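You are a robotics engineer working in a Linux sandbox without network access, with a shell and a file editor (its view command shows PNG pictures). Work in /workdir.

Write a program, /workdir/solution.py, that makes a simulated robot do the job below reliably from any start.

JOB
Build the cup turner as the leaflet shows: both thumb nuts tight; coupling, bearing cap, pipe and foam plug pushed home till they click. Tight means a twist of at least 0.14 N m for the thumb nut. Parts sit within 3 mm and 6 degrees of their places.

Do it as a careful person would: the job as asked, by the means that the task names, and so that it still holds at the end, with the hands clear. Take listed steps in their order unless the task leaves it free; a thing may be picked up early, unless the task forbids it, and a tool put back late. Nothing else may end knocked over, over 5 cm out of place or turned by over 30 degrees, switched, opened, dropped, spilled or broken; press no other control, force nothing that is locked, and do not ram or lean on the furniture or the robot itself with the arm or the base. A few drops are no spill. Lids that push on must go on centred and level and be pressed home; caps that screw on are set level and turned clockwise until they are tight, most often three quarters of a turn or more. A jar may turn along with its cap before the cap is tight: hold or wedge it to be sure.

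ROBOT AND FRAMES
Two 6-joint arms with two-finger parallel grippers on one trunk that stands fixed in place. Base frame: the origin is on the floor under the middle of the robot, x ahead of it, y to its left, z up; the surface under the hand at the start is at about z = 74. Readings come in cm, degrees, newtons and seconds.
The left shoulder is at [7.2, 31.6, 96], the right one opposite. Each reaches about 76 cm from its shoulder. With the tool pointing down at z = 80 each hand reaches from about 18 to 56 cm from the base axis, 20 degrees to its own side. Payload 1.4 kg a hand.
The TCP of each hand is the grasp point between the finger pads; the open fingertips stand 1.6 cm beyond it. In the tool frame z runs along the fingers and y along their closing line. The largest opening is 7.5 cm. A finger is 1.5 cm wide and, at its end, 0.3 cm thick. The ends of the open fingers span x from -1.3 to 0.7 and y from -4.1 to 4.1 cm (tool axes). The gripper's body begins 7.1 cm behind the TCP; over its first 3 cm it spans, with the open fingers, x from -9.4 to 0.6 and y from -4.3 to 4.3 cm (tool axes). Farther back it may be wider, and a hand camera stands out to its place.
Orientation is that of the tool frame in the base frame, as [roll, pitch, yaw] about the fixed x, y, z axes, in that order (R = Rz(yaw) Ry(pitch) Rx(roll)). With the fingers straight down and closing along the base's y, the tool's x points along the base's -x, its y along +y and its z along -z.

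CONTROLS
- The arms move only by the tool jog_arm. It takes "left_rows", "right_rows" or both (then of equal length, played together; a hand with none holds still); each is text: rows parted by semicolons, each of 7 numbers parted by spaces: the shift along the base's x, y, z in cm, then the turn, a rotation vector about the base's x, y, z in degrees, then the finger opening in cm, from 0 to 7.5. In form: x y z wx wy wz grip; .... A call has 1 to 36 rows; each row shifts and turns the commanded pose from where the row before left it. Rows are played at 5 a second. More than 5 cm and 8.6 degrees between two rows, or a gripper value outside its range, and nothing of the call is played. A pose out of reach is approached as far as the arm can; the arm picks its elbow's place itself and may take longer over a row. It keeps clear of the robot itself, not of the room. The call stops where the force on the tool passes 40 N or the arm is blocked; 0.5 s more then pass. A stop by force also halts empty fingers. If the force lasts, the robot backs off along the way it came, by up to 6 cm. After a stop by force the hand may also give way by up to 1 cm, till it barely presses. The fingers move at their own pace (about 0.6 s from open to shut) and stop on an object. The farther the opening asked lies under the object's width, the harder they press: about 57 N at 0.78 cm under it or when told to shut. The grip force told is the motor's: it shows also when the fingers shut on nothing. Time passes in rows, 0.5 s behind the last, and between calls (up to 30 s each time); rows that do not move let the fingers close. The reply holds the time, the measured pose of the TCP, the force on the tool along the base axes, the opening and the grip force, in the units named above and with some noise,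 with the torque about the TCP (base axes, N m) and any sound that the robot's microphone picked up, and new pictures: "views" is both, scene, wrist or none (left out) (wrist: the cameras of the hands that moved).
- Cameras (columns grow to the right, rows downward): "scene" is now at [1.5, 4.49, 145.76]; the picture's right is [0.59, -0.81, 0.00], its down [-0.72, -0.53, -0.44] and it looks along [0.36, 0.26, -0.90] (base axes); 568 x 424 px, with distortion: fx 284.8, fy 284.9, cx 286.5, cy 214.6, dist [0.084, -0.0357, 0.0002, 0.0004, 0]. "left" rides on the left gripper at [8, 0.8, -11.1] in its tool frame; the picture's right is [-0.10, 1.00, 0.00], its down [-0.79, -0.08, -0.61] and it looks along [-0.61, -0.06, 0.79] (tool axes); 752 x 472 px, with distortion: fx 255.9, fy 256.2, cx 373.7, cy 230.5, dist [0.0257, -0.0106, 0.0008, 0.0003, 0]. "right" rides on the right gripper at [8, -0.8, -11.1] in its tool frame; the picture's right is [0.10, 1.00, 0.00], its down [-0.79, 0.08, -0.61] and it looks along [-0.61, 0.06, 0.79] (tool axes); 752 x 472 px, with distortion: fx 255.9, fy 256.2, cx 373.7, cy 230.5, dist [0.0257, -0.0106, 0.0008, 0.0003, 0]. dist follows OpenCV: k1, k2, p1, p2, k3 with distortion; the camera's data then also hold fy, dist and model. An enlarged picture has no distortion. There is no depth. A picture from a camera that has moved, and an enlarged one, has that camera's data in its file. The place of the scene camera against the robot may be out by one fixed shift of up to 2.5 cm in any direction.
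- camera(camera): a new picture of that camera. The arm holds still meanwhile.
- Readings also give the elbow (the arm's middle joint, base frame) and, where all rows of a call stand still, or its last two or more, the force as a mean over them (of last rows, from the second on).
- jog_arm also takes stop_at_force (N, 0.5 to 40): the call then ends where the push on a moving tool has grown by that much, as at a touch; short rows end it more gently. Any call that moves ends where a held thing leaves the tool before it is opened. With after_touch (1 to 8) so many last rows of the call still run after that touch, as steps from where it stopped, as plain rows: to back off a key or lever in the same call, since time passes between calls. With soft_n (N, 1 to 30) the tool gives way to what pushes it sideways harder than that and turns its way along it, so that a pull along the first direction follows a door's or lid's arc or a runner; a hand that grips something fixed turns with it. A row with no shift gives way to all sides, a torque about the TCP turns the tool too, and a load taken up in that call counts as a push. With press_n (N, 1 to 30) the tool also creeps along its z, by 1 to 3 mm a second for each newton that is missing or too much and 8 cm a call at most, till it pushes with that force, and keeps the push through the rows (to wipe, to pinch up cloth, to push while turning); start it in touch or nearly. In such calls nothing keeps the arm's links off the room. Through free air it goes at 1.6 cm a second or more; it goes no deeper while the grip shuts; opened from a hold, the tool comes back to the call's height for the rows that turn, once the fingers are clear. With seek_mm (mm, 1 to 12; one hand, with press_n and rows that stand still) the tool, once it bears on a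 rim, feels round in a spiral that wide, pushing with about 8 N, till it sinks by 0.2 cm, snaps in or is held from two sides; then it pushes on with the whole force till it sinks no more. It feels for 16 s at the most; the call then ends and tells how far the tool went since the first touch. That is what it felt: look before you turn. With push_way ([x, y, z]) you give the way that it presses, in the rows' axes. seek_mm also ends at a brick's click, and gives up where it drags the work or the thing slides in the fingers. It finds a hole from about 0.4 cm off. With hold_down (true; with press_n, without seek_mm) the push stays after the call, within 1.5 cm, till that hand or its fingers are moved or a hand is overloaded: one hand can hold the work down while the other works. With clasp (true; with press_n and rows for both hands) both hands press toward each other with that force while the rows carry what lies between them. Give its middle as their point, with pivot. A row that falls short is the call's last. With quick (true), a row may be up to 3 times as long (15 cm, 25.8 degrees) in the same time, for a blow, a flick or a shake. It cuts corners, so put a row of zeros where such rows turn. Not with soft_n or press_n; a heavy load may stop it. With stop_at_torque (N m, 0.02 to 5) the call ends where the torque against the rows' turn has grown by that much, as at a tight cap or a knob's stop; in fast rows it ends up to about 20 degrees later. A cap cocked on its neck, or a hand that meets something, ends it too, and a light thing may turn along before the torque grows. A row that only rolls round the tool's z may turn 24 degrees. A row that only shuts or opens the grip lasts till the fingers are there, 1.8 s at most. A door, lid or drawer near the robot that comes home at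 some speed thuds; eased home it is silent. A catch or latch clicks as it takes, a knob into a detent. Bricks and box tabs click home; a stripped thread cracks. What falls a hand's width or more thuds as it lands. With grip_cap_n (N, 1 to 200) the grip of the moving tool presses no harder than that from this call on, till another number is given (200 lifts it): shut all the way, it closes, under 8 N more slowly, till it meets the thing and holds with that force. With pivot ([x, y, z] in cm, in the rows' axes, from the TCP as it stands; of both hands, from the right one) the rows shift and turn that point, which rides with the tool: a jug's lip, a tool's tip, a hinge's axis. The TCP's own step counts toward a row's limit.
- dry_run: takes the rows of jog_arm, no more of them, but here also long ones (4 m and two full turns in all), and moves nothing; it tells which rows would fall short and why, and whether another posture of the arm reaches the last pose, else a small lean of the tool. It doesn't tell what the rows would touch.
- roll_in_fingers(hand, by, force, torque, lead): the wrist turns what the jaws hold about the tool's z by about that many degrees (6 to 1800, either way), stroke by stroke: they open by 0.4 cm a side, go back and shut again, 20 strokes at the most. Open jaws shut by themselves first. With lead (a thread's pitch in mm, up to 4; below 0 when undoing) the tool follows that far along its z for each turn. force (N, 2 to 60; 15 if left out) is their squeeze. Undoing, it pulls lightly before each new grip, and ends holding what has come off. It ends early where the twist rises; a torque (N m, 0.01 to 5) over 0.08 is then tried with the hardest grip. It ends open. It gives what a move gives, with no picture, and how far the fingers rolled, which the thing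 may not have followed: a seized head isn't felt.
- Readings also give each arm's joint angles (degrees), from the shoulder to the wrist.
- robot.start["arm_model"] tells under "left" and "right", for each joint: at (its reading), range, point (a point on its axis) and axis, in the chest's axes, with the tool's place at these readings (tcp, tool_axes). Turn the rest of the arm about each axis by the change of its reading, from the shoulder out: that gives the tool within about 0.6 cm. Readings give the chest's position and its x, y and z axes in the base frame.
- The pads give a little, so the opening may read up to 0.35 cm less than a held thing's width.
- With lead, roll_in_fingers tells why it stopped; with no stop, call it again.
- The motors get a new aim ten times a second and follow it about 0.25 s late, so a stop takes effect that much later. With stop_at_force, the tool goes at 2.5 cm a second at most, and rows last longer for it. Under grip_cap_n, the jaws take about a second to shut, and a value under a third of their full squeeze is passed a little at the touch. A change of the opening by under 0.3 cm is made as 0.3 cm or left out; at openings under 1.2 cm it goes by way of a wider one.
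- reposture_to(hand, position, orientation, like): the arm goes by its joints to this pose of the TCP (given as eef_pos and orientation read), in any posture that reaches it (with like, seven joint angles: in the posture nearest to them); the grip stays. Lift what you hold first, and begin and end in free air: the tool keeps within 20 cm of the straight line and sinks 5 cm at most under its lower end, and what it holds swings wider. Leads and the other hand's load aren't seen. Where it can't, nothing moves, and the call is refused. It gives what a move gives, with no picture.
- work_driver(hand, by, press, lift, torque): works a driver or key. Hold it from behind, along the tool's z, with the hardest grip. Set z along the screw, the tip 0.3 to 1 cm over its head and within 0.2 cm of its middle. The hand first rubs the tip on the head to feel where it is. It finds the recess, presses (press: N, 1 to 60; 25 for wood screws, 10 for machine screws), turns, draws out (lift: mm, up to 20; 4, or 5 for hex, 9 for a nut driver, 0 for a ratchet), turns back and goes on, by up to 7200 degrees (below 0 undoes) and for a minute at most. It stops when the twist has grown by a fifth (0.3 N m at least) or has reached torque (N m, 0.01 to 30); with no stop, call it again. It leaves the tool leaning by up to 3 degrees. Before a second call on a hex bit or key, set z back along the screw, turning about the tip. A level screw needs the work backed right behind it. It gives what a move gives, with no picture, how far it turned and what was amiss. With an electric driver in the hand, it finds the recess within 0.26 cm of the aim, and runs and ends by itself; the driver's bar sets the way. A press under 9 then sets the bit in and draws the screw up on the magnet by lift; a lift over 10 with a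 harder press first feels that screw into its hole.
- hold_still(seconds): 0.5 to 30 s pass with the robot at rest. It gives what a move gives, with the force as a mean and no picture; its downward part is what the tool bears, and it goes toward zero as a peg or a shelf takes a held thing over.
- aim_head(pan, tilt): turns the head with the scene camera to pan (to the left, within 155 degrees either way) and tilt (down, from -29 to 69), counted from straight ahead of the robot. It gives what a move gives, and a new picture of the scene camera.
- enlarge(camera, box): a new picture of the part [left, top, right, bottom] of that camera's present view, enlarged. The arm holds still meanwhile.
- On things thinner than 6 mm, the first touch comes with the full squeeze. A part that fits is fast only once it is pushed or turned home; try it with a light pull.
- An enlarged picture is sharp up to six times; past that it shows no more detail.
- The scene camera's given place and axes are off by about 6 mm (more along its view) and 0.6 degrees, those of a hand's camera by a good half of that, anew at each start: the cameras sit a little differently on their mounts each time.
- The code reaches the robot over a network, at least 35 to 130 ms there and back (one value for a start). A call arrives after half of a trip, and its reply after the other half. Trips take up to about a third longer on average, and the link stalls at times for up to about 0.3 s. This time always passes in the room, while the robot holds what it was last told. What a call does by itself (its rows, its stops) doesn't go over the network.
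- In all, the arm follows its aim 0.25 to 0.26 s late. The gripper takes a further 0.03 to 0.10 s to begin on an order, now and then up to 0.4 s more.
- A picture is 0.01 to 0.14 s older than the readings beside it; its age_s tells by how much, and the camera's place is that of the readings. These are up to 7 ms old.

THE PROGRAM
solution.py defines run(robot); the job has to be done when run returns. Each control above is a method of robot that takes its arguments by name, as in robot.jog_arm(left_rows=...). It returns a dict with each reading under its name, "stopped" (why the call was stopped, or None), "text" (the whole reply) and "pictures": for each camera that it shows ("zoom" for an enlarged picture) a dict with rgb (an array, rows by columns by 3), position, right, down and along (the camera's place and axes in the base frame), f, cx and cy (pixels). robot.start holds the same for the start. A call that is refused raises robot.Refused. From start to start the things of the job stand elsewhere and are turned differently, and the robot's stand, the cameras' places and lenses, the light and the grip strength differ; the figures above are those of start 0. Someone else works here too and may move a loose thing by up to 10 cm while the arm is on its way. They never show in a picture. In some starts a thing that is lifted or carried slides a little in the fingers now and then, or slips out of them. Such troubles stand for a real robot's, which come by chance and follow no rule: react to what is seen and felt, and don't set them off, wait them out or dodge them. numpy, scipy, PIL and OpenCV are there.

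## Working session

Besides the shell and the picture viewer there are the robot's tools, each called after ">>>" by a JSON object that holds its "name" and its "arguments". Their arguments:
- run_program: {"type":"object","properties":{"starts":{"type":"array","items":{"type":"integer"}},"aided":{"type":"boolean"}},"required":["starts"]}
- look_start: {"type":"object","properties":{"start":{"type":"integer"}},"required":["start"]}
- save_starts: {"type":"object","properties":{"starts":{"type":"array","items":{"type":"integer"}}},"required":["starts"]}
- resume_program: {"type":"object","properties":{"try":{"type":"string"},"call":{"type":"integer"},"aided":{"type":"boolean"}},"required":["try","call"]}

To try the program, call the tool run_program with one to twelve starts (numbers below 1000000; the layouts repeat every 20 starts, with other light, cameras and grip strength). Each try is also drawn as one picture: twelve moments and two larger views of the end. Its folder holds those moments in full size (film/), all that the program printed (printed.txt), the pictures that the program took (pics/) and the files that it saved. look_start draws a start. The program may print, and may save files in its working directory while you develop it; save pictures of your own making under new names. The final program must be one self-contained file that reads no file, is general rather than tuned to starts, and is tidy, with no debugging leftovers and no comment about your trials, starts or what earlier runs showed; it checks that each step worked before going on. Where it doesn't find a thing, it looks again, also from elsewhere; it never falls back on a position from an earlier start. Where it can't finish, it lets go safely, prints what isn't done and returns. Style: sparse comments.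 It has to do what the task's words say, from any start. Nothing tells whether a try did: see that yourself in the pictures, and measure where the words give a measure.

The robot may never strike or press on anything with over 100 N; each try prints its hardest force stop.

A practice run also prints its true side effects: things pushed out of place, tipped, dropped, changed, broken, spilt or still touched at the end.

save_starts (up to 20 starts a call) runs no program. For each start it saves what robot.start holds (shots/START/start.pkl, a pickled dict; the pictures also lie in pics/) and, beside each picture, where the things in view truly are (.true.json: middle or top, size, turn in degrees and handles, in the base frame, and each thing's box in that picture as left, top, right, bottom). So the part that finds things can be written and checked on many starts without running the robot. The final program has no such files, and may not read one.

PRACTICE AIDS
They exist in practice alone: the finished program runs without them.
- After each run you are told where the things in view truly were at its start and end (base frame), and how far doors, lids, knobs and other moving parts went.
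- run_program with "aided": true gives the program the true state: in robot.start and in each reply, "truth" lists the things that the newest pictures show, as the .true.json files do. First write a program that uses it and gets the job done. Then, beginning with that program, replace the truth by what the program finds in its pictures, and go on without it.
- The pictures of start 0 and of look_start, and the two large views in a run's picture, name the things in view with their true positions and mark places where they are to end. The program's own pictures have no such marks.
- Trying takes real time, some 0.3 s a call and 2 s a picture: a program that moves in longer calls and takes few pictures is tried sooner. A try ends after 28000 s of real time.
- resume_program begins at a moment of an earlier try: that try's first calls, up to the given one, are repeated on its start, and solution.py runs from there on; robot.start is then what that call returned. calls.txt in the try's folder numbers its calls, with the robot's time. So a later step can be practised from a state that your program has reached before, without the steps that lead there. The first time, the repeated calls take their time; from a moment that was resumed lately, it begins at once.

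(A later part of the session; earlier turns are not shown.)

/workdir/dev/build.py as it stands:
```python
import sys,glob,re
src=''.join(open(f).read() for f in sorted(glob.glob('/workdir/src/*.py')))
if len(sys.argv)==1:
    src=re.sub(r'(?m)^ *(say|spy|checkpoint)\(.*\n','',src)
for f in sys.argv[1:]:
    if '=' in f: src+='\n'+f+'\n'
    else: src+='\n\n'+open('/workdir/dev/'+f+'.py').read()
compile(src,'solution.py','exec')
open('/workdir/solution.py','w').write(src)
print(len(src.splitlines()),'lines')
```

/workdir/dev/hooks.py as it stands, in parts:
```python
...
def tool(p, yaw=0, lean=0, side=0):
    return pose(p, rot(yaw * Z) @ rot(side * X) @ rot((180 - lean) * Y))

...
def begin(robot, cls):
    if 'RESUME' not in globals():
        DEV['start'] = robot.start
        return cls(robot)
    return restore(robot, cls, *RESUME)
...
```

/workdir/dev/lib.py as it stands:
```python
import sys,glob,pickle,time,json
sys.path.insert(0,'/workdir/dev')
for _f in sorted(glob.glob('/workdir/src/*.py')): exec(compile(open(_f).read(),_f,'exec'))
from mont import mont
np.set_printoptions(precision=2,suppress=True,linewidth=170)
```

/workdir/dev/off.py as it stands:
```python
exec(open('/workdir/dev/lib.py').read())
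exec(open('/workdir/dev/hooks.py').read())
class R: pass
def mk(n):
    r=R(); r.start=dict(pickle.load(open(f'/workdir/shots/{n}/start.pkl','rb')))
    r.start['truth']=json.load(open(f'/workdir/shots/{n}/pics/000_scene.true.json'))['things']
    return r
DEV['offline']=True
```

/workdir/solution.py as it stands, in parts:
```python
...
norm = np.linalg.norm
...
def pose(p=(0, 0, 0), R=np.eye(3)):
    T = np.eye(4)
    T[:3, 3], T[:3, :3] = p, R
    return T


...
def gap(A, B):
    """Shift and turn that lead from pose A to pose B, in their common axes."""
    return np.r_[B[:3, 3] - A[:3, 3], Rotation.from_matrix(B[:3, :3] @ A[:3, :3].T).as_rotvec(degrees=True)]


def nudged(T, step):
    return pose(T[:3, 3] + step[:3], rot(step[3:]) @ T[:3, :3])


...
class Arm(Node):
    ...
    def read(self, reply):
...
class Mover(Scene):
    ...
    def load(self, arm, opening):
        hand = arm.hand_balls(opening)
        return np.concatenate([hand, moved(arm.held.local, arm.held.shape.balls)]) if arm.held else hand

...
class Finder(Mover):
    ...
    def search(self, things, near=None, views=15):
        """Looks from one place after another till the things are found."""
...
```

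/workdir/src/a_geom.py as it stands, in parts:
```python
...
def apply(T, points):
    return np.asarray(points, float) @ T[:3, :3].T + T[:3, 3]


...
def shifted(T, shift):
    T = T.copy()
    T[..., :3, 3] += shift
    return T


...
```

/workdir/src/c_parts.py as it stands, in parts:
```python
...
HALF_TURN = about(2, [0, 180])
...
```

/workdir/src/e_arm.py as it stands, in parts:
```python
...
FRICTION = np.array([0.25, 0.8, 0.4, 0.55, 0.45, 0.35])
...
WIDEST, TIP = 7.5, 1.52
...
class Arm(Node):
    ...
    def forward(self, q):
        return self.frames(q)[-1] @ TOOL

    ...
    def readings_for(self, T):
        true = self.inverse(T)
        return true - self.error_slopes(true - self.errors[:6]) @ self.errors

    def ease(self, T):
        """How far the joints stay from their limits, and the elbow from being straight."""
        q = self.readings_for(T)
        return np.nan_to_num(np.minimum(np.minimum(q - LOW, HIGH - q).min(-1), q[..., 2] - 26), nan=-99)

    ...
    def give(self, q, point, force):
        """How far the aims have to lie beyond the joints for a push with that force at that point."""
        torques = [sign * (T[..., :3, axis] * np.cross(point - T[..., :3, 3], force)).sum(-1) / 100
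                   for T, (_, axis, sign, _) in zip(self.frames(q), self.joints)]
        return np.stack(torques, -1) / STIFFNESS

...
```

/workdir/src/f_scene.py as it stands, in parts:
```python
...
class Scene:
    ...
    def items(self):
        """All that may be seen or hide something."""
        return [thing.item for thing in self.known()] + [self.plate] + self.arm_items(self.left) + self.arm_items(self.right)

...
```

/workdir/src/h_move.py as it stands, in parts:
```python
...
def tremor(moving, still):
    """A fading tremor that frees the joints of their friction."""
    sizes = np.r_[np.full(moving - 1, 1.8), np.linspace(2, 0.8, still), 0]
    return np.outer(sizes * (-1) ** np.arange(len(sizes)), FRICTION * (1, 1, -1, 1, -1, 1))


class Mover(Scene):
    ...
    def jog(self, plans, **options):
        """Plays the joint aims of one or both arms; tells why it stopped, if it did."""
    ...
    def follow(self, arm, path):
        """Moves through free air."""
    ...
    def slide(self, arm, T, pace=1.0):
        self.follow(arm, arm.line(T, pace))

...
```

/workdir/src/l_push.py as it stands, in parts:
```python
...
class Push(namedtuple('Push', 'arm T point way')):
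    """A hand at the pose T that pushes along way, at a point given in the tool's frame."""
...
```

```bash
cd /workdir; export OMP_NUM_THREADS=1 OPENBLAS_NUM_THREADS=1; cat > dev/blk9.py <<'EOF'
exec(open('/workdir/dev/off.py').read())
import re, collections
P = lambda rep, side: pose(rep[side + '_eef_pos'], Rotation.from_euler('xyz', rep[side + '_orientation'], degrees=True).as_matrix())
seen = collections.Counter(); D = []
for f in sorted(glob.glob('/workdir/runs/0[45]*/log.pkl')):
    d = os.path.dirname(f)
    if not os.path.exists(d + '/start.pkl') or 'RESUME=' in open(d + '/solution.py').read()[-300:]: continue
    L = pickle.load(open(f, 'rb')); st = pickle.load(open(d + '/start.pkl', 'rb'))
    cmd = {a: P(st, a) for a in ('left', 'right')}; last = st
    for i, (name, k, rep) in enumerate(L):
        if name != 'jog_arm': continue
        for a in cmd:
            rows = k.get(a + '_rows')
            if not rows: continue
            path = [cmd[a]]
            for row in rows.split(';'): path.append(nudged(path[-1], np.array(row.split()[:6], float)))
            cmd[a] = path[-1]
            b = bool(rep['stopped'] and 'blocked' in rep['stopped'] and a in rep['stopped'])
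            r = int(re.search(r'row (\d+)', rep['stopped']).group(1)) if b else 0
            if b or not rep['stopped'] and norm(gap(P(rep, a), cmd[a])[:3]) > 1.5 and norm(gap(P(last, a), P(rep, a))[:3]) < 0.6:
                D.append(dict(run=d[-11:], i=i + 1, arm=a, b=b, r=r, path=np.array(path), m0=P(last, a), m1=P(rep, a), F0=np.array(last[a + '_ft_force']), F1=np.array(rep[a + '_ft_force']), both='left_rows' in k and 'right_rows' in k, dt=rep['t'] - last['t']))
            if b and seen[len(path) - 1, r] < 2:
                seen[len(path) - 1, r] += 1
                print(d[-11:], i + 1, a[0], 'row', r, 'err', [round(float(norm(gap(P(last, a), T)[:3])), 1) for T in path[:11]], 'step', [round(float(norm(gap(A, B)[:3])), 1) for A, B in zip(path, path[1:11])], 'mv %.1f' % norm(gap(P(last, a), P(rep, a))[:3]))
            if rep['stopped']: cmd[a] = P(rep, a)
        last = rep
pickle.dump(D, open('/tmp/blk.pkl', 'wb')); print(len(D), sum(e['b'] for e in D))
EOF
timeout 500 python dev/blk9.py
```

```text
041_start16 383 r row 5 err [7.1, 8.5, 9.3, 8.6, 9.0, 8.8] step [2.2, 3.2, 2.5, 1.8, 0.7] mv 0.7
041_start16 384 r row 7 err [0.0, 3.2, 6.5, 9.8, 10.5, 9.9, 10.3, 10.1] step [3.2, 3.3, 3.3, 3.2, 2.5, 1.8, 0.7] mv 0.4
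041_start16 479 r row 3 err [13.9, 16.1, 14.2, 15.7, 14.6, 15.0] step [2.2, 2.2, 1.7, 1.2, 0.5] mv 1.6
041_start16 512 r row 5 err [13.6, 15.7, 14.0, 15.3, 14.4, 14.7] step [2.1, 2.0, 1.6, 1.1, 0.5] mv 1.8
041_start16 513 r row 9 err [0.0, 3.8, 7.5, 11.1, 14.5, 17.8, 16.2, 17.4, 16.6, 16.9] step [3.8, 3.7, 3.6, 3.5, 3.4, 1.9, 1.5, 1.1, 0.4] mv 0.4
042_start20 379 r row 7 err [0.0, 3.9, 7.7, 11.4, 15.0, 18.5, 16.4, 18.1, 16.9, 17.4] step [3.9, 3.8, 3.7, 3.6, 3.6, 2.4, 1.9, 1.4, 0.5] mv 0.1
042_start20 380 r row 7 err [0.0, 3.9, 7.7, 11.5, 15.1, 18.7, 16.6, 18.2, 17.1, 17.5] step [3.9, 3.8, 3.8, 3.7, 3.6, 2.4, 1.9, 1.4, 0.5] mv 0.0
042_start20 381 r row 6 err [0.0, 3.9, 7.7, 11.5, 15.1, 18.7, 16.6, 18.2, 17.0, 17.5] step [3.9, 3.8, 3.8, 3.7, 3.6, 2.4, 1.9, 1.4, 0.5] mv 0.0
042_start20 382 r row 6 err [0.0, 3.9, 7.7, 11.5, 15.1, 18.7, 16.6, 18.2, 17.0, 17.5] step [3.9, 3.8, 3.8, 3.7, 3.6, 2.4, 1.9, 1.4, 0.5] mv 0.0
042_start20 404 r row 6 err [0.0, 4.5, 8.9, 13.2, 17.4, 15.3, 16.9, 15.7, 16.2] step [4.5, 4.4, 4.3, 4.2, 2.5, 1.9, 1.4, 0.5] mv 0.1
042_start22 537 r row 2 err [12.5, 14.4, 12.7, 14.0, 13.1, 13.4] step [2.0, 2.0, 1.6, 1.1, 0.4] mv 1.4
042_start22 554 r row 3 err [11.0, 13.1, 11.4, 12.7, 11.8, 12.1] step [2.3, 2.0, 1.6, 1.1, 0.5] mv 1.3
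042_start22 555 r row 8 err [0.0, 3.7, 7.3, 10.8, 14.2, 12.5, 13.8, 12.9, 13.2] step [3.7, 3.6, 3.5, 3.4, 2.0, 1.6, 1.1, 0.4] mv 0.0
042_start22 556 r row 5 err [0.0, 4.0, 7.8, 11.5, 15.1, 13.4, 14.7, 13.8, 14.2] step [4.0, 3.9, 3.7, 3.6, 2.0, 1.5, 1.1, 0.4] mv 0.1
042_start22 574 r row 8 err [0.0, 3.5, 7.0, 10.4, 13.6, 11.8, 13.2, 12.2, 12.6] step [3.5, 3.5, 3.4, 3.3, 2.1, 1.6, 1.1, 0.5] mv 0.1
042_start22 575 r row 6 err [0.0, 3.8, 7.5, 11.1, 14.5, 12.7, 14.1, 13.1, 13.5] step [3.8, 3.7, 3.6, 3.5, 2.0, 1.6, 1.1, 0.5] mv 0.0
042_start22 605 r row 1 err [10.9, 8.3, 6.9, 7.3] step [2.8, 1.6, 0.5] mv 1.4
042_start22 643 r row 7 err [0.0, 4.5, 8.9, 13.0, 11.2, 12.6, 11.6, 12.0] step [4.5, 4.4, 4.2, 2.1, 1.6, 1.2, 0.5] mv 0.1
042_start22 717 r row 5 err [0.0, 4.7, 9.2, 13.6, 11.9, 13.2, 12.2, 12.6] step [4.7, 4.6, 4.4, 2.0, 1.6, 1.1, 0.5] mv 0.0
042_start22 788 r row 1 err [9.6, 12.0, 10.2, 11.6, 10.6, 11.0] step [2.4, 2.2, 1.7, 1.2, 0.5] mv 1.2
042_start22 789 r row 6 err [0.0, 4.3, 8.5, 12.6, 10.8, 12.2, 11.2, 11.6] step [4.3, 4.2, 4.1, 2.2, 1.7, 1.2, 0.5] mv 0.1
042_start22 790 r row 4 err [0.0, 4.5, 9.0, 13.3, 11.5, 12.9, 11.9, 12.3] step [4.5, 4.5, 4.4, 2.2, 1.7, 1.2, 0.5] mv 0.2
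042_start28 418 r row 9 err [0.0, 2.9, 5.9, 8.9, 11.8, 14.8, 17.7, 18.5, 17.8, 18.2, 18.1] step [2.9, 3.0, 3.0, 3.0, 3.0, 3.0, 3.5, 2.7, 1.9, 0.8] mv 1.6
042_start28 527 r row 1 err [12.5, 14.3, 12.0, 13.8, 12.5, 13.0] step [1.8, 2.4, 1.9, 1.3, 0.5] mv 1.5
042_start29 625 r row 9 err [0.0, 3.9, 7.8, 11.6, 15.3, 18.8, 17.0, 18.4, 17.4, 17.8] step [3.9, 3.9, 3.8, 3.7, 3.6, 2.4, 1.9, 1.3, 0.5] mv 0.1
057_start45 712 r row 6 err [8.6, 6.5, 4.4, 5.6, 4.6, 5.3, 4.9] step [2.3, 2.3, 2.8, 2.2, 1.6, 0.6] mv 0.9
057_start54 674 r row 6 err [0.0, 2.3, 4.5, 5.7, 4.6, 5.3, 5.0] step [2.3, 2.3, 3.3, 2.6, 1.8, 0.7] mv 0.2
058_start72 388 l row 6 err [1.1, 4.4, 6.6, 8.7, 10.9, 13.0, 13.6, 14.2, 14.8, 15.5, 16.3] step [3.5, 2.2, 2.2, 2.2, 2.2, 1.3, 1.2, 1.2, 1.2, 1.2] mv 5.9
3197 241
```

```bash
cd /workdir; sed -n '/^def restore/,$p' dev/hooks.py | tail -22; cat > dev/t9.py <<'EOF'
def main(robot):
    s = begin(robot, Builder); arm = s.right
    T = tool((50, -20, 81), 0, 45)
    if T[0, 2] < 0: T = tool((50, -20, 81), 0, -45)
    if np.isnan(arm.readings_for(T)).any() or arm.ease(T) < 3: T = T @ HALF_TURN[1]
    print('ease', arm.ease(T), T[:3, 2], T[:3, 0])
    arm.order = 0
    s.follow(arm, np.linspace(arm.q, arm.readings_for(shifted(T, 12 * Z)), 20)); s.slide(arm, T)
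    for k in range(30):
        G = shifted(T, -0.4 * k * Z)
        s.jog({arm: arm.readings_for(G) + tremor(1, 4)})
        if (arm.T - G)[2, 3] > 1.0: break
    push = Push(arm, arm.T, TIP * Z, -Z); print('touch', arm.T[:3, 3], arm.force)
    W = FRICTION * (1, 1, -1, 1, -1, 1)
    V = {'now5': ([2, -1.6, 1.2, -0.8, 0], {}), 'one': ([0], {}), 'two': ([2, 0], {}), 'three': ([2, -1.6, 0], {}), 'four': ([2, -1.6, 1.2, 0], {}),
         'big5': ([2.5, -2.5, 2.5, -2, 0], {}), 'still5': ([0] * 5, {}), 'still9': ([0] * 9, {}), 'saf': ([0] * 5, dict(stop_at_force=40)), 'quick': ([0] * 5, dict(quick=True)),
         'soft': ([0] * 5, dict(soft_n=30))}
    for name, (sizes, opts) in V.items():
        out = []
        for rep in range(2):
            q = arm.readings_for(push.T); f = 0
            while f < 22:
                f += 1.3
                aim = q + arm.give(q, apply(push.T, push.point), f * push.way)
                st = s.jog({arm: aim + np.outer(sizes, W)}, **opts)
                if st:
                    out.append(f"{f:.0f}N/{norm(gap(arm.T, arm.forward(aim))[:3]):.0f}cm:{st[11:17]}{'B' if 'blocked' in st else st[-30:]}"); break
            else:
                out.append(f'ok F={arm.force[2]:.0f} lag={norm(gap(arm.T, arm.forward(aim))[:3]):.0f}')
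            s.jog({arm: arm.readings_for(shifted(push.T, 1.0 * Z)) + tremor(1, 4)}); s.jog({arm: q + tremor(1, 4)})
        print(name, out)
    s.slide(arm, shifted(T, 10 * Z))
EOF
python dev/build.py hooks t9 MAXT=7 MAXS=3600
```

```text
    return [(x['name'].split()[-1], x['centre'], x.get('yaw'), x.get('tilt')) for x in r.get('truth', []) if any(n in x['name'] for n in names)]

def spy(kind, s, thing, pic, aim):
    if DEV.get('offline'): return
    DEV['spied'] = DEV.get('spied', 0) + 1
    checkpoint(s, kind)
    pickle.dump(dict(ck=DEV['calls'], thing=thing.name, aim=aim, cam=[k for k, v in s.cameras.items() if v is pic.node][0], rgb=cv2.imencode('.png', pic.rgb)[1], f=pic.f, centre=pic.centre, dist=pic.dist), open(f"spy{DEV['spied']:02d}.pkl", 'wb'))

TN = {'base': 'turner base', 'motor': 'geared motor', 'first nut': 'thumb nut', 'second nut': 'thumb nut', 'coupling': 'shaft coupling', 'bush': 'bearing bush', 'pipe': 'banded pipe', 'foam plug': 'green foam plug', 'first board': 'board', 'second board': 'board'}
def report(s, tr, th):
    if not th.known: return f'{nm(th)}:MISSING'
    if th.name == 'leaflet': return ''
    c = apply(th.T, th.shape.mesh.middle); ts = [t for t in tr if t['name'].endswith(TN.get(th.name, th.name))]
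    if not ts: return f'{nm(th)}:notruth'
    t = min(ts, key=lambda t: norm(c[:2] - t['centre'][:2])); ref = s.things['base']; tb = [x for x in tr if x['name'] == 'turner base'][0]
    d = norm(c[:2] - t['centre'][:2] - (ref.T[:2, 3] - tb['centre'][:2]) * (th is not ref)); dz = c[2] - t['centre'][2]
    bad = d > 1.2 + (th is ref) or abs(dz) > 0.8; ex = ''
    if th.name in ('base', 'drip tray', 'clamp bar', 'first board', 'second board'): bad |= abs(wrap(heading(th.T[:3, 0]) - t['yaw'], 360 if th is ref else 180)) > 5
    if th.name in ('motor', 'coupling', 'foam plug', 'pipe'): bad |= abs(wrap(heading(th.T[:3, 0]) + 90)) > 30
    if 'nut' in th.name or th.name in ('bearing cap', 'drip tray', 'clamp bar'): bad |= abs(angle(th.T[:3, 2], Z) - t['tilt']) > 10; ex = f"t{angle(th.T[:3, 2], Z):.0f}/{t['tilt']}"
    if 'upright' in th.name: bad |= angle(th.T[:3, 2], Z) > 5
    return f'{nm(th)}:BAD d{d:.1f} z{dz:.1f} y{heading(th.T[:3, 0]):.0f} {ex}' if bad else ''
3033 lines
```

```bash
cd /workdir; python - <<'EOF'
s=open('dev/t9.py').read()
s=s.replace("""    T = tool((50, -20, 81), 0, 45)
    if T[0, 2] < 0: T = tool((50, -20, 81), 0, -45)
""","""    T = tool((36.5, 20.5, 82), 58, 45)
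    if T[0, 2] < 0: T = tool((36.5, 20.5, 82), 58, -45)
""")
open('dev/t9.py','w').write(s)
EOF
python dev/build.py hooks t9 MAXT=7 MAXS=3600
```

```text
3033 lines
```

>>> {"name": "run_program", "arguments": {"starts": [64], "aided": true}}

```text
start 64: the program ran to its end; ended at 10 s after 2 calls; force stops 0; side effects: none; picture: runs/059_start64/film.png
truly, at the start (base frame, cm): turner base middle [33.9, 25.3, 75.0], turned -173.0 degrees; motor upright middle [36.6, 69.9, 81.0], turned -90.0 degrees; pipe upright middle [36.7, 62.9, 80.0], turned -90.0 degrees; drip tray middle [21.5, -2.7, 76.7], turned -83.0 degrees; geared motor middle [36.7, 54.8, 79.0], turned 96.0 degrees; clamp bar middle [24.7, 65.0, 76.4], turned 119.0 degrees; bearing bush middle [32.5, -9.9, 77.6], turned -175.0 degrees; thumb nut middle [36.3, 59.6, 76.4], turned 82.0 degrees; thumb nut middle [23.4, 45.8, 74.6], turned -157.0 degrees; shaft coupling middle [31.6, -2.9, 77.1], turned 98.0 degrees; bearing cap middle [29.0, 53.8, 76.4], turned -19.0 degrees; banded pipe middle [39.4, -0.4, 76.8], turned -175.0 degrees; green foam plug middle [30.6, 5.2, 78.6], turned -83.0 degrees; pipe parts board middle [30.0, -1.6, 75.0], turned -83.0 degrees; cup turner leaflet middle [65.6, 33.1, 87.3], turned -98.0 degrees; purple t-shirt middle [35.1, -39.0, 76.8], its own corners (two of the hem, then the upper outer ends) [[33.3, -45.3, 74.2], [42.0, -42.4, 74.2], [44.7, -39.4, 74.1], [26.9, -43.4, 74.1]], the middle of its top edge [37.2, -29.0, 74.2], 20% lying open
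truly, at the end (base frame, cm): turner base middle [33.9, 25.3, 75.0], turned -173.0 degrees; motor upright middle [36.6, 69.9, 81.0], turned -90.0 degrees; pipe upright middle [36.7, 62.9, 80.0], turned -90.0 degrees; drip tray middle [21.5, -2.7, 76.7], turned -83.0 degrees; geared motor middle [36.7, 54.8, 79.0], turned 96.0 degrees; clamp bar middle [24.7, 65.0, 76.4], turned 119.0 degrees; bearing bush middle [32.5, -9.9, 77.6], turned -175.0 degrees; thumb nut middle [36.3, 59.6, 76.4], turned 82.0 degrees; thumb nut middle [23.4, 45.8, 74.6], turned -157.0 degrees; shaft coupling middle [31.6, -2.9, 77.1], turned 98.0 degrees; bearing cap middle [29.0, 53.8, 76.4], turned -19.0 degrees; banded pipe middle [39.4, -0.4, 76.8], turned -175.0 degrees; green foam plug middle [30.6, 5.2, 78.6], turned -83.0 degrees; pipe parts board middle [30.0, -1.6, 75.0], turned -83.0 degrees; cup turner leaflet middle [65.6, 33.1, 87.3], turned -98.0 degrees; motor parts board middle [30.7, 61.9, 75.4], turned -90.0 degrees
ease 52.626750560702405 [ 0.37  0.6  -0.71] [-0.37 -0.6  -0.71]
                      ~~~~~~~^^^^^^^^
  File "solution.py", line 1253, in slide
    self.follow(arm, arm.line(T, pace))
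    ~~~~~~~~~~~^^^^^^^^^^^^^^^^^^^^^^^^
  File "solution.py", line 1250, in follow
    raise Trouble(f'the {arm.side} arm fell short')
<run_path>.Trouble: the right arm fell short

done 6s real, cpu 3
```

```bash
cd /workdir && ls && wc -l src/*.py && cat dev/t9.py && tail -30 runs/059_start64/log.txt
```

```text
dev
pics
runs
shots
solution.py
src
start0
   103 src/a_geom.py
   164 src/b_mesh.py
   192 src/c_parts.py
   329 src/d_vision.py
   199 src/e_arm.py
   224 src/f_scene.py
   139 src/h_move.py
   333 src/hh_find.py
   119 src/i_plan.py
   489 src/j_hand.py
   106 src/k_nut.py
   229 src/l_push.py
   207 src/m_job.py
  2833 total
def main(robot):
    s = begin(robot, Builder); arm = s.right
    T = tool((36.5, 20.5, 82), 58, 45)
    if T[0, 2] < 0: T = tool((36.5, 20.5, 82), 58, -45)
    if np.isnan(arm.readings_for(T)).any() or arm.ease(T) < 3: T = T @ HALF_TURN[1]
    print('ease', arm.ease(T), T[:3, 2], T[:3, 0])
    arm.order = 0
    s.follow(arm, np.linspace(arm.q, arm.readings_for(shifted(T, 12 * Z)), 20)); s.slide(arm, T)
    for k in range(30):
        G = shifted(T, -0.4 * k * Z)
        s.jog({arm: arm.readings_for(G) + tremor(1, 4)})
        if (arm.T - G)[2, 3] > 1.0: break
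    push = Push(arm, arm.T, TIP * Z, -Z); print('touch', arm.T[:3, 3], arm.force)
    W = FRICTION * (1, 1, -1, 1, -1, 1)
    V = {'now5': ([2, -1.6, 1.2, -0.8, 0], {}), 'one': ([0], {}), 'two': ([2, 0], {}), 'three': ([2, -1.6, 0], {}), 'four': ([2, -1.6, 1.2, 0], {}),
         'big5': ([2.5, -2.5, 2.5, -2, 0], {}), 'still5': ([0] * 5, {}), 'still9': ([0] * 9, {}), 'saf': ([0] * 5, dict(stop_at_force=40)), 'quick': ([0] * 5, dict(quick=True)),
         'soft': ([0] * 5, dict(soft_n=30))}
    for name, (sizes, opts) in V.items():
        out = []
        for rep in range(2):
            q = arm.readings_for(push.T); f = 0
            while f < 22:
                f += 1.3
                aim = q + arm.give(q, apply(push.T, push.point), f * push.way)
                st = s.jog({arm: aim + np.outer(sizes, W)}, **opts)
                if st:
                    out.append(f"{f:.0f}N/{norm(gap(arm.T, arm.forward(aim))[:3]):.0f}cm:{st[11:17]}{'B' if 'blocked' in st else st[-30:]}"); break
            else:
                out.append(f'ok F={arm.force[2]:.0f} lag={norm(gap(arm.T, arm.forward(aim))[:3]):.0f}')
            s.jog({arm: arm.readings_for(shifted(push.T, 1.0 * Z)) + tremor(1, 4)}); s.jog({arm: q + tremor(1, 4)})
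        print(name, out)
    s.slide(arm, shifted(T, 10 * Z))
[2 10s]     jog_arm right hand out of reach, approached as far as the arm can: row 9 (row 9: the arm would meet the other arm; short by 0.9 cm and 0.0 degrees)
[2 10s] Traceback (most recent call last):
  File "solution.py", line 2964, in run
    main(robot)
    ~~~~^^^^^^^
  File "solution.py", line 3005, in main
    s.follow(arm, np.linspace(arm.q, arm.readings_for(shifted(T, 12 * Z)), 20)); s.slide(arm, T)
                                                                                 ~~~~~~~^^^^^^^^
  File "solution.py", line 1253, in slide
    self.follow(arm, arm.line(T, pace))
    ~~~~~~~~~~~^^^^^^^^^^^^^^^^^^^^^^^^
  File "solution.py", line 1250, in follow
    raise Trouble(f'the {arm.side} arm fell short')
<run_path>.Trouble: the right arm fell short
```

```bash
cd /workdir && cat src/l_push.py
```

```text
# ---------------------------------------------------------------- push fits

class Push(namedtuple('Push', 'arm T point way')):
    """A hand at the pose T that pushes along way, at a point given in the tool's frame."""

    def deeper(self, depth):
        return self._replace(T=shifted(self.T, depth * self.way))

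    def miss(self):
        return apply(self.arm.T, self.point) - apply(self.T, self.point)


class Pusher(Screwer):
    def stance(self, arm, room, node, point, way, turns, opening):
        """The cost and pose of fingertips that push that way at a point; all is in the node's frame."""
        tips = np.clip(5 * way @ turns[:, :3, :3], -1, 1) * (0.4, 0.25 * (not opening), 0) + TIP * Z
        local = shifted(turns, point - np.einsum('kij,kj->ki', turns[:, :3, :3], tips))
        poses, ahead = node.T @ local, node.T[:3, :3] @ way
        q = arm.readings_for(poses)
        lead = arm.give(q, apply(node.T, point), 25 * ahead)
        ease = np.minimum(arm.ease(poses), arm.ease(poses @ BACK_OFF))
        ease = np.minimum(ease, np.nan_to_num(np.minimum(q + lead - LOW, HIGH - q - lead).min(1)))
        cost = np.where(ease > 3, np.abs(np.nan_to_num(lead)).max(1) / 2 + 25 / np.maximum(ease, 1), np.inf)
        hand = arm.hand_balls(opening)
        for k in np.argsort(cost)[:np.isfinite(cost).sum()]:
            if TRUNK.clearance(moved(arm.forward(q[k] + lead[k]), hand)) > 0 and all(
                    self.clearance(arm, room, arm.readings_for(T), hand[hand[:, 2] < top]) > 0.5
                    for T, top in ((poses[k], -1), (shifted(poses[k], -2.5 * ahead), 2), (poses[k] @ BACK_OFF, 2))):
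                return cost[k], local[k]
        return np.inf, None

    def touch(self, arms, node, point, way, turns, opening):
        """Sets the fingertips of one of the arms before a point of node, ready to push."""
        stances = {arm: self.stance(arm, self.room(arm, arms), node, point, way, turns, opening) for arm in arms}
        arm = min(arms, key=lambda a: stances[a][0])
        (cost, local), ahead = stances[arm], node.T[:3, :3] @ way
        if cost == np.inf:
            raise Trouble(f'no hand can push on the {node.name}')
        say('touch', arm.side, cost, (node.T @ local)[:3, 2], (node.T @ local)[:3, 0])
        if len(arms) > 1:
            self.park(self.other(arm))
        self.travel(arm, shifted(node.T @ local, -2.5 * ahead), max(opening, 1))
        self.register(self.picture(arm.side))
        arm.order, arm.exit = opening, -3 * ahead
        self.shake(arm, arm.line(shifted(node.T @ local, -0.6 * ahead), 0.6), 5)
        return Push(arm, node.T @ local, apply(inv(local), point), ahead)

    def hold_base(self, arm):
        turns = np.array([a @ b for a in about(1, np.arange(130, 231, 5)) for b in HALF_TURN])
        with contextlib.suppress(Trouble):
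            return self.touch([arm], self.things['base'], (11, 0, 2.1), -Z, turns, WIDEST)
        return self.touch([arm], self.things['base'], (13.8, 0, 2.1), -Z, turns, WIDEST)

    def on_axis(self, arm, thing, x, z=0.0):
        """Shut fingers before an end face."""
        turns = np.array([a @ b @ c for a in about(2, np.arange(-45, 46, 15) + 180 * (x > 0))
                          for b in about(1, np.arange(90, 151, 10)) for c in about(2, np.arange(0, 360, 45))])
        return self.touch([arm], thing, (x, 0, z), -np.sign(x) * X, turns, 0)

    def on_top(self, cap, aside):
        """Shut fingers whose ends lie flat across the middle of the cap, so that it cannot roll."""
        turns = np.array([a @ turn(180 * Y) @ b for a in about(0, np.arange(-28, 29, 4)) for b in HALF_TURN])
        return self.touch(self.arms, cap, (aside, 0, 0.7), -Z, turns, 0)

    def bear(self, loads):
        """Has each hand push with its force; tells why that was stopped, if it was."""
        aims = {}
        for push, force in loads:
            q = push.arm.readings_for(push.T)
            if np.isnan(q).any():
                raise Trouble('a pose is out of reach')
            aims[push.arm] = q + push.arm.give(q, apply(push.T, push.point), force * push.way)
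        # A long step that the tool does not follow would count as a blocked arm.
        length = max(norm(gap(arm.forward(arm.aim), arm.forward(aim))[:3]) for arm, aim in aims.items())
        for left in range(int(length / 1.25) + 1, 0, -1):
            stopped = self.jog({arm: arm.aim + (aim - arm.aim) / left + tremor(1, 4) for arm, aim in aims.items()})
            if stopped:
                return stopped

    def press(self, push, thing, most, brace=None):
        """Pushes ever harder, while the other hand keeps pace, till the part clicks or that force is reached."""
        way, seat = push.way, SEATS[thing.name]

        def bear(force, depth):
            loads = [(push.deeper(depth), force)]
            if brace:
                loads.append((brace, min(2 * force, 5 + 0.9 * force) if brace.way[2] < -0.7 else max(force - 1, 0)))
            return self.bear(loads)

        force, gone, stops = 0, 0, 0
        stopped = bear(0, 0.15)
        while not self.clicked() and force < most and stops < 4:
            miss = push.miss()
            say('press', force, miss @ way, miss - (miss @ way) * way, push.arm.force, brace and (brace.arm.force, gap(brace.T, brace.arm.T)))
            force, gone = force + 2 * (miss @ way - gone < 0.3), miss @ way
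            if gone > seat.proud + seat.within + 0.8 + 0.05 * force or norm(miss - gone * way) > 1.5:
                break
            stopped = bear(force, gone + 0.12)
            if stopped:
                force, stops = 0.4 * force, stops + 1
        for share in (0.6, 0.25, 0):
            stopped = stopped or bear(share * force, gone - 0.04 * (1 - share) * force)
        say('pressed', force, gone, stopped, self.clicked())

    def brace(self, arm):
        """Sets the other hand so that the work stays put under this arm's push along the pipe."""
        if arm is self.right:
            return self.on_axis(self.left, self.things['motor'], -1.7)
        return self.hold_base(self.right)

    def press_held(self, arm, thing, opening):
        """Pushes the pipe home, or the coupling so far onto the shaft that it stays there."""
        seat, half_way = SEATS[thing.name], thing.name == 'coupling'
        if not self.clicked():
            brace, tilt = self.brace(arm), turn(-LEAN * half_way * self.seat(thing)[0][:3, 1])
            tip = apply(thing.T, seat.tip)
            T = pose(tip) @ tilt @ pose(-tip) @ arm.T
            push = Push(arm, T, thing.local[:3, 3], tilt[:3, :3] @ self.seat(thing)[1])
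            self.press(push, thing, seat.force + self.whim, brace)
        self.leave(self.other(arm))
        if half_way and not self.clicked():
            self.belief.loosen(self.things['motor upright'], self.things['motor upright'].play())
            self.refit(thing, self.picture(arm.side, apply(thing.T, seat.tip) + 5 * CUBE, 0))
            say('stays', self.short(thing), self.lean('motor'), gap(self.seat(thing)[0], thing.T)[:3])
        if not self.clicked() and not (half_way and self.short(thing) < 0.95):
            raise Trouble(f'the {thing.name} does not go on')
        self.release(arm, thing, opening, 0.55 * (not self.clicked()))

    def squeeze_home(self, coupling):
        """Squeezes the motor and the coupling between the fingers of one hand."""
        upright, width = self.things['motor upright'], 6.35 + max(self.short(coupling), 0.3)
        holds = grips((width / 2 - 1.2, 0, 7.5), X, min(width, 7), (0,))
        options = [(Station(arm, holds, upright.T[None], 2 * Z, self.room(arm, (coupling, self.other(arm))),
                            (0.3,), spare=-1).cheapest()[2], arm) for arm in self.arms]
        grip, arm = min(options, key=lambda option: option[0].cost)
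        if grip.T is None:
            raise Trouble('no hand can span the motor and the coupling')

        def at(height, back):
            return upright.T @ pose((2.55 - back - grip.T[0, 3], 0, 0)) @ grip.T @ pose(-height * Z)

        self.park(self.other(arm))
        self.travel(arm, at(7, 0.6), WIDEST)
        self.expect(coupling, self.picture(arm.side))
        arm.exit = -7 * arm.T[:3, 2]
        self.slide(arm, at(4.8, 0.6))
        self.close_look(arm.side, apply(upright.T, (2, 0, 7.5)), 4)
        self.settle(arm, at(3.5, 0.5), 0.15)
        self.settle(arm, at(3.4, 0), 0.1)
        self.feed(arm, at(0, 0), 0 * Z)
        say('spanned', arm.side, grip.cost, width, gap(at(0, 0), arm.T), arm.force)
        if norm(gap(at(0, 0), arm.T)[:3]) < 0.8:
            self.slide(arm, at(0, 0.55), 0.3)
            for force in (24, 36, 200):
                if not self.clicked():
                    self.fingers(arm, 0, grip_cap_n=force)
                    self.jog({arm: [arm.aim] * 3})
                    say('squeezed', force, arm.opening, arm.force, self.sounds)
        self.fingers(arm, WIDEST, grip_cap_n=200)

    def press_cap(self, cap):
        """The cap looks alike on both sides but snaps on one only; on the other it lies flush and is turned over."""
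        for aside in (0, 0.15, -0.15):
            push = self.on_top(cap, aside)
            self.press(push, cap, SEATS[cap.name].force)
            self.leave(push.arm)
            if self.clicked():
                return
            camera, _ = self.look_at(cap, 22, 70, cap.T[:3, 0])
            self.expect(cap, self.picture(camera))
            self.expect(cap, self.picture(camera, cap.corners()))
            say('cap stands', self.short(cap))
            if self.short(cap) < SEATS[cap.name].proud / 2:
                break
        cap.local, cap.twins = cap.local @ turn(180 * Y), HALF_TURN

    def spread_of_uprights(self):
        """How far the motor and the bearing cap lie off their places, each away from the other."""
        uprights = [self.things[name] for name in ('motor upright', 'pipe upright')]
        base = self.things['base']
        camera, _ = self.look_at(uprights[0], 24, 50, base.T[:3, 1], point=apply(base.T, (-7, 0, 13)))
        for thing in (base, *uprights):
            self.belief.loosen(thing, thing.play() / (1 + 2 * (thing is base)))
        self.register(self.picture(camera))
        for upright in uprights:
            self.refit(upright, self.picture(camera, upright.corners(), 4), 0.7)
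        say('lean', self.lean('motor'), self.lean('bearing cap'), [gap(pose(SEATS[u.name].at), u.local) for u in uprights])
        return np.array([-self.lean('motor'), self.lean('bearing cap')])

    def straighten(self):
        """Presses the uprights straight, as the pushes along the pipe leave them leaning apart in their slots."""
        beyond = np.zeros(2)
        for repeat in range(4):
            off = self.spread_of_uprights()
            if off.max() < 0.14 and off.min() > -0.2:
                return
            beyond = np.clip(beyond + 0.7 * off * (repeat > 0), -0.1, 0.3)
            self.park(self.right)
            pushes = [self.on_axis(self.left, self.things['motor'], -1.7),
                      self.on_axis(self.right, self.things['bearing cap'], 0.6, 0.4)]
            pushes = [push.deeper(depth) for push, depth in zip(pushes, off + beyond)]
            forces = np.zeros(2)
            for _ in range(14):
                stopped = self.bear(list(zip(pushes, forces)))
                lagging = np.array([push.miss() @ push.way for push in pushes]) < 0.04 * forces - 0.04
                say('straighten', forces, [push.miss() @ push.way for push in pushes], self.left.force, self.right.force)
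                if stopped or not lagging.any():
                    break
                forces = np.minimum(forces + 0.5 * lagging, forces.min() + 3.5)
            self.bear([(push.deeper(-0.6), 0) for push in pushes])
            for arm in self.arms:
                self.leave(arm)

    def press_loose(self, thing):
        """Pushes a part home that stands before its seat by itself."""
        if thing.name == 'coupling':
            self.squeeze_home(thing)
        elif thing.name == 'bearing cap':
            self.press_cap(thing)
        else:
            self.park(self.left)
            push = self.on_axis(self.right, thing, 2.8)
            self.press(push, thing, SEATS[thing.name].force + self.whim, self.brace(self.right))
        for arm in self.arms[::-1]:
            self.leave(arm)
        if not self.clicked():
            raise Trouble(f'the {thing.name} does not click')
```

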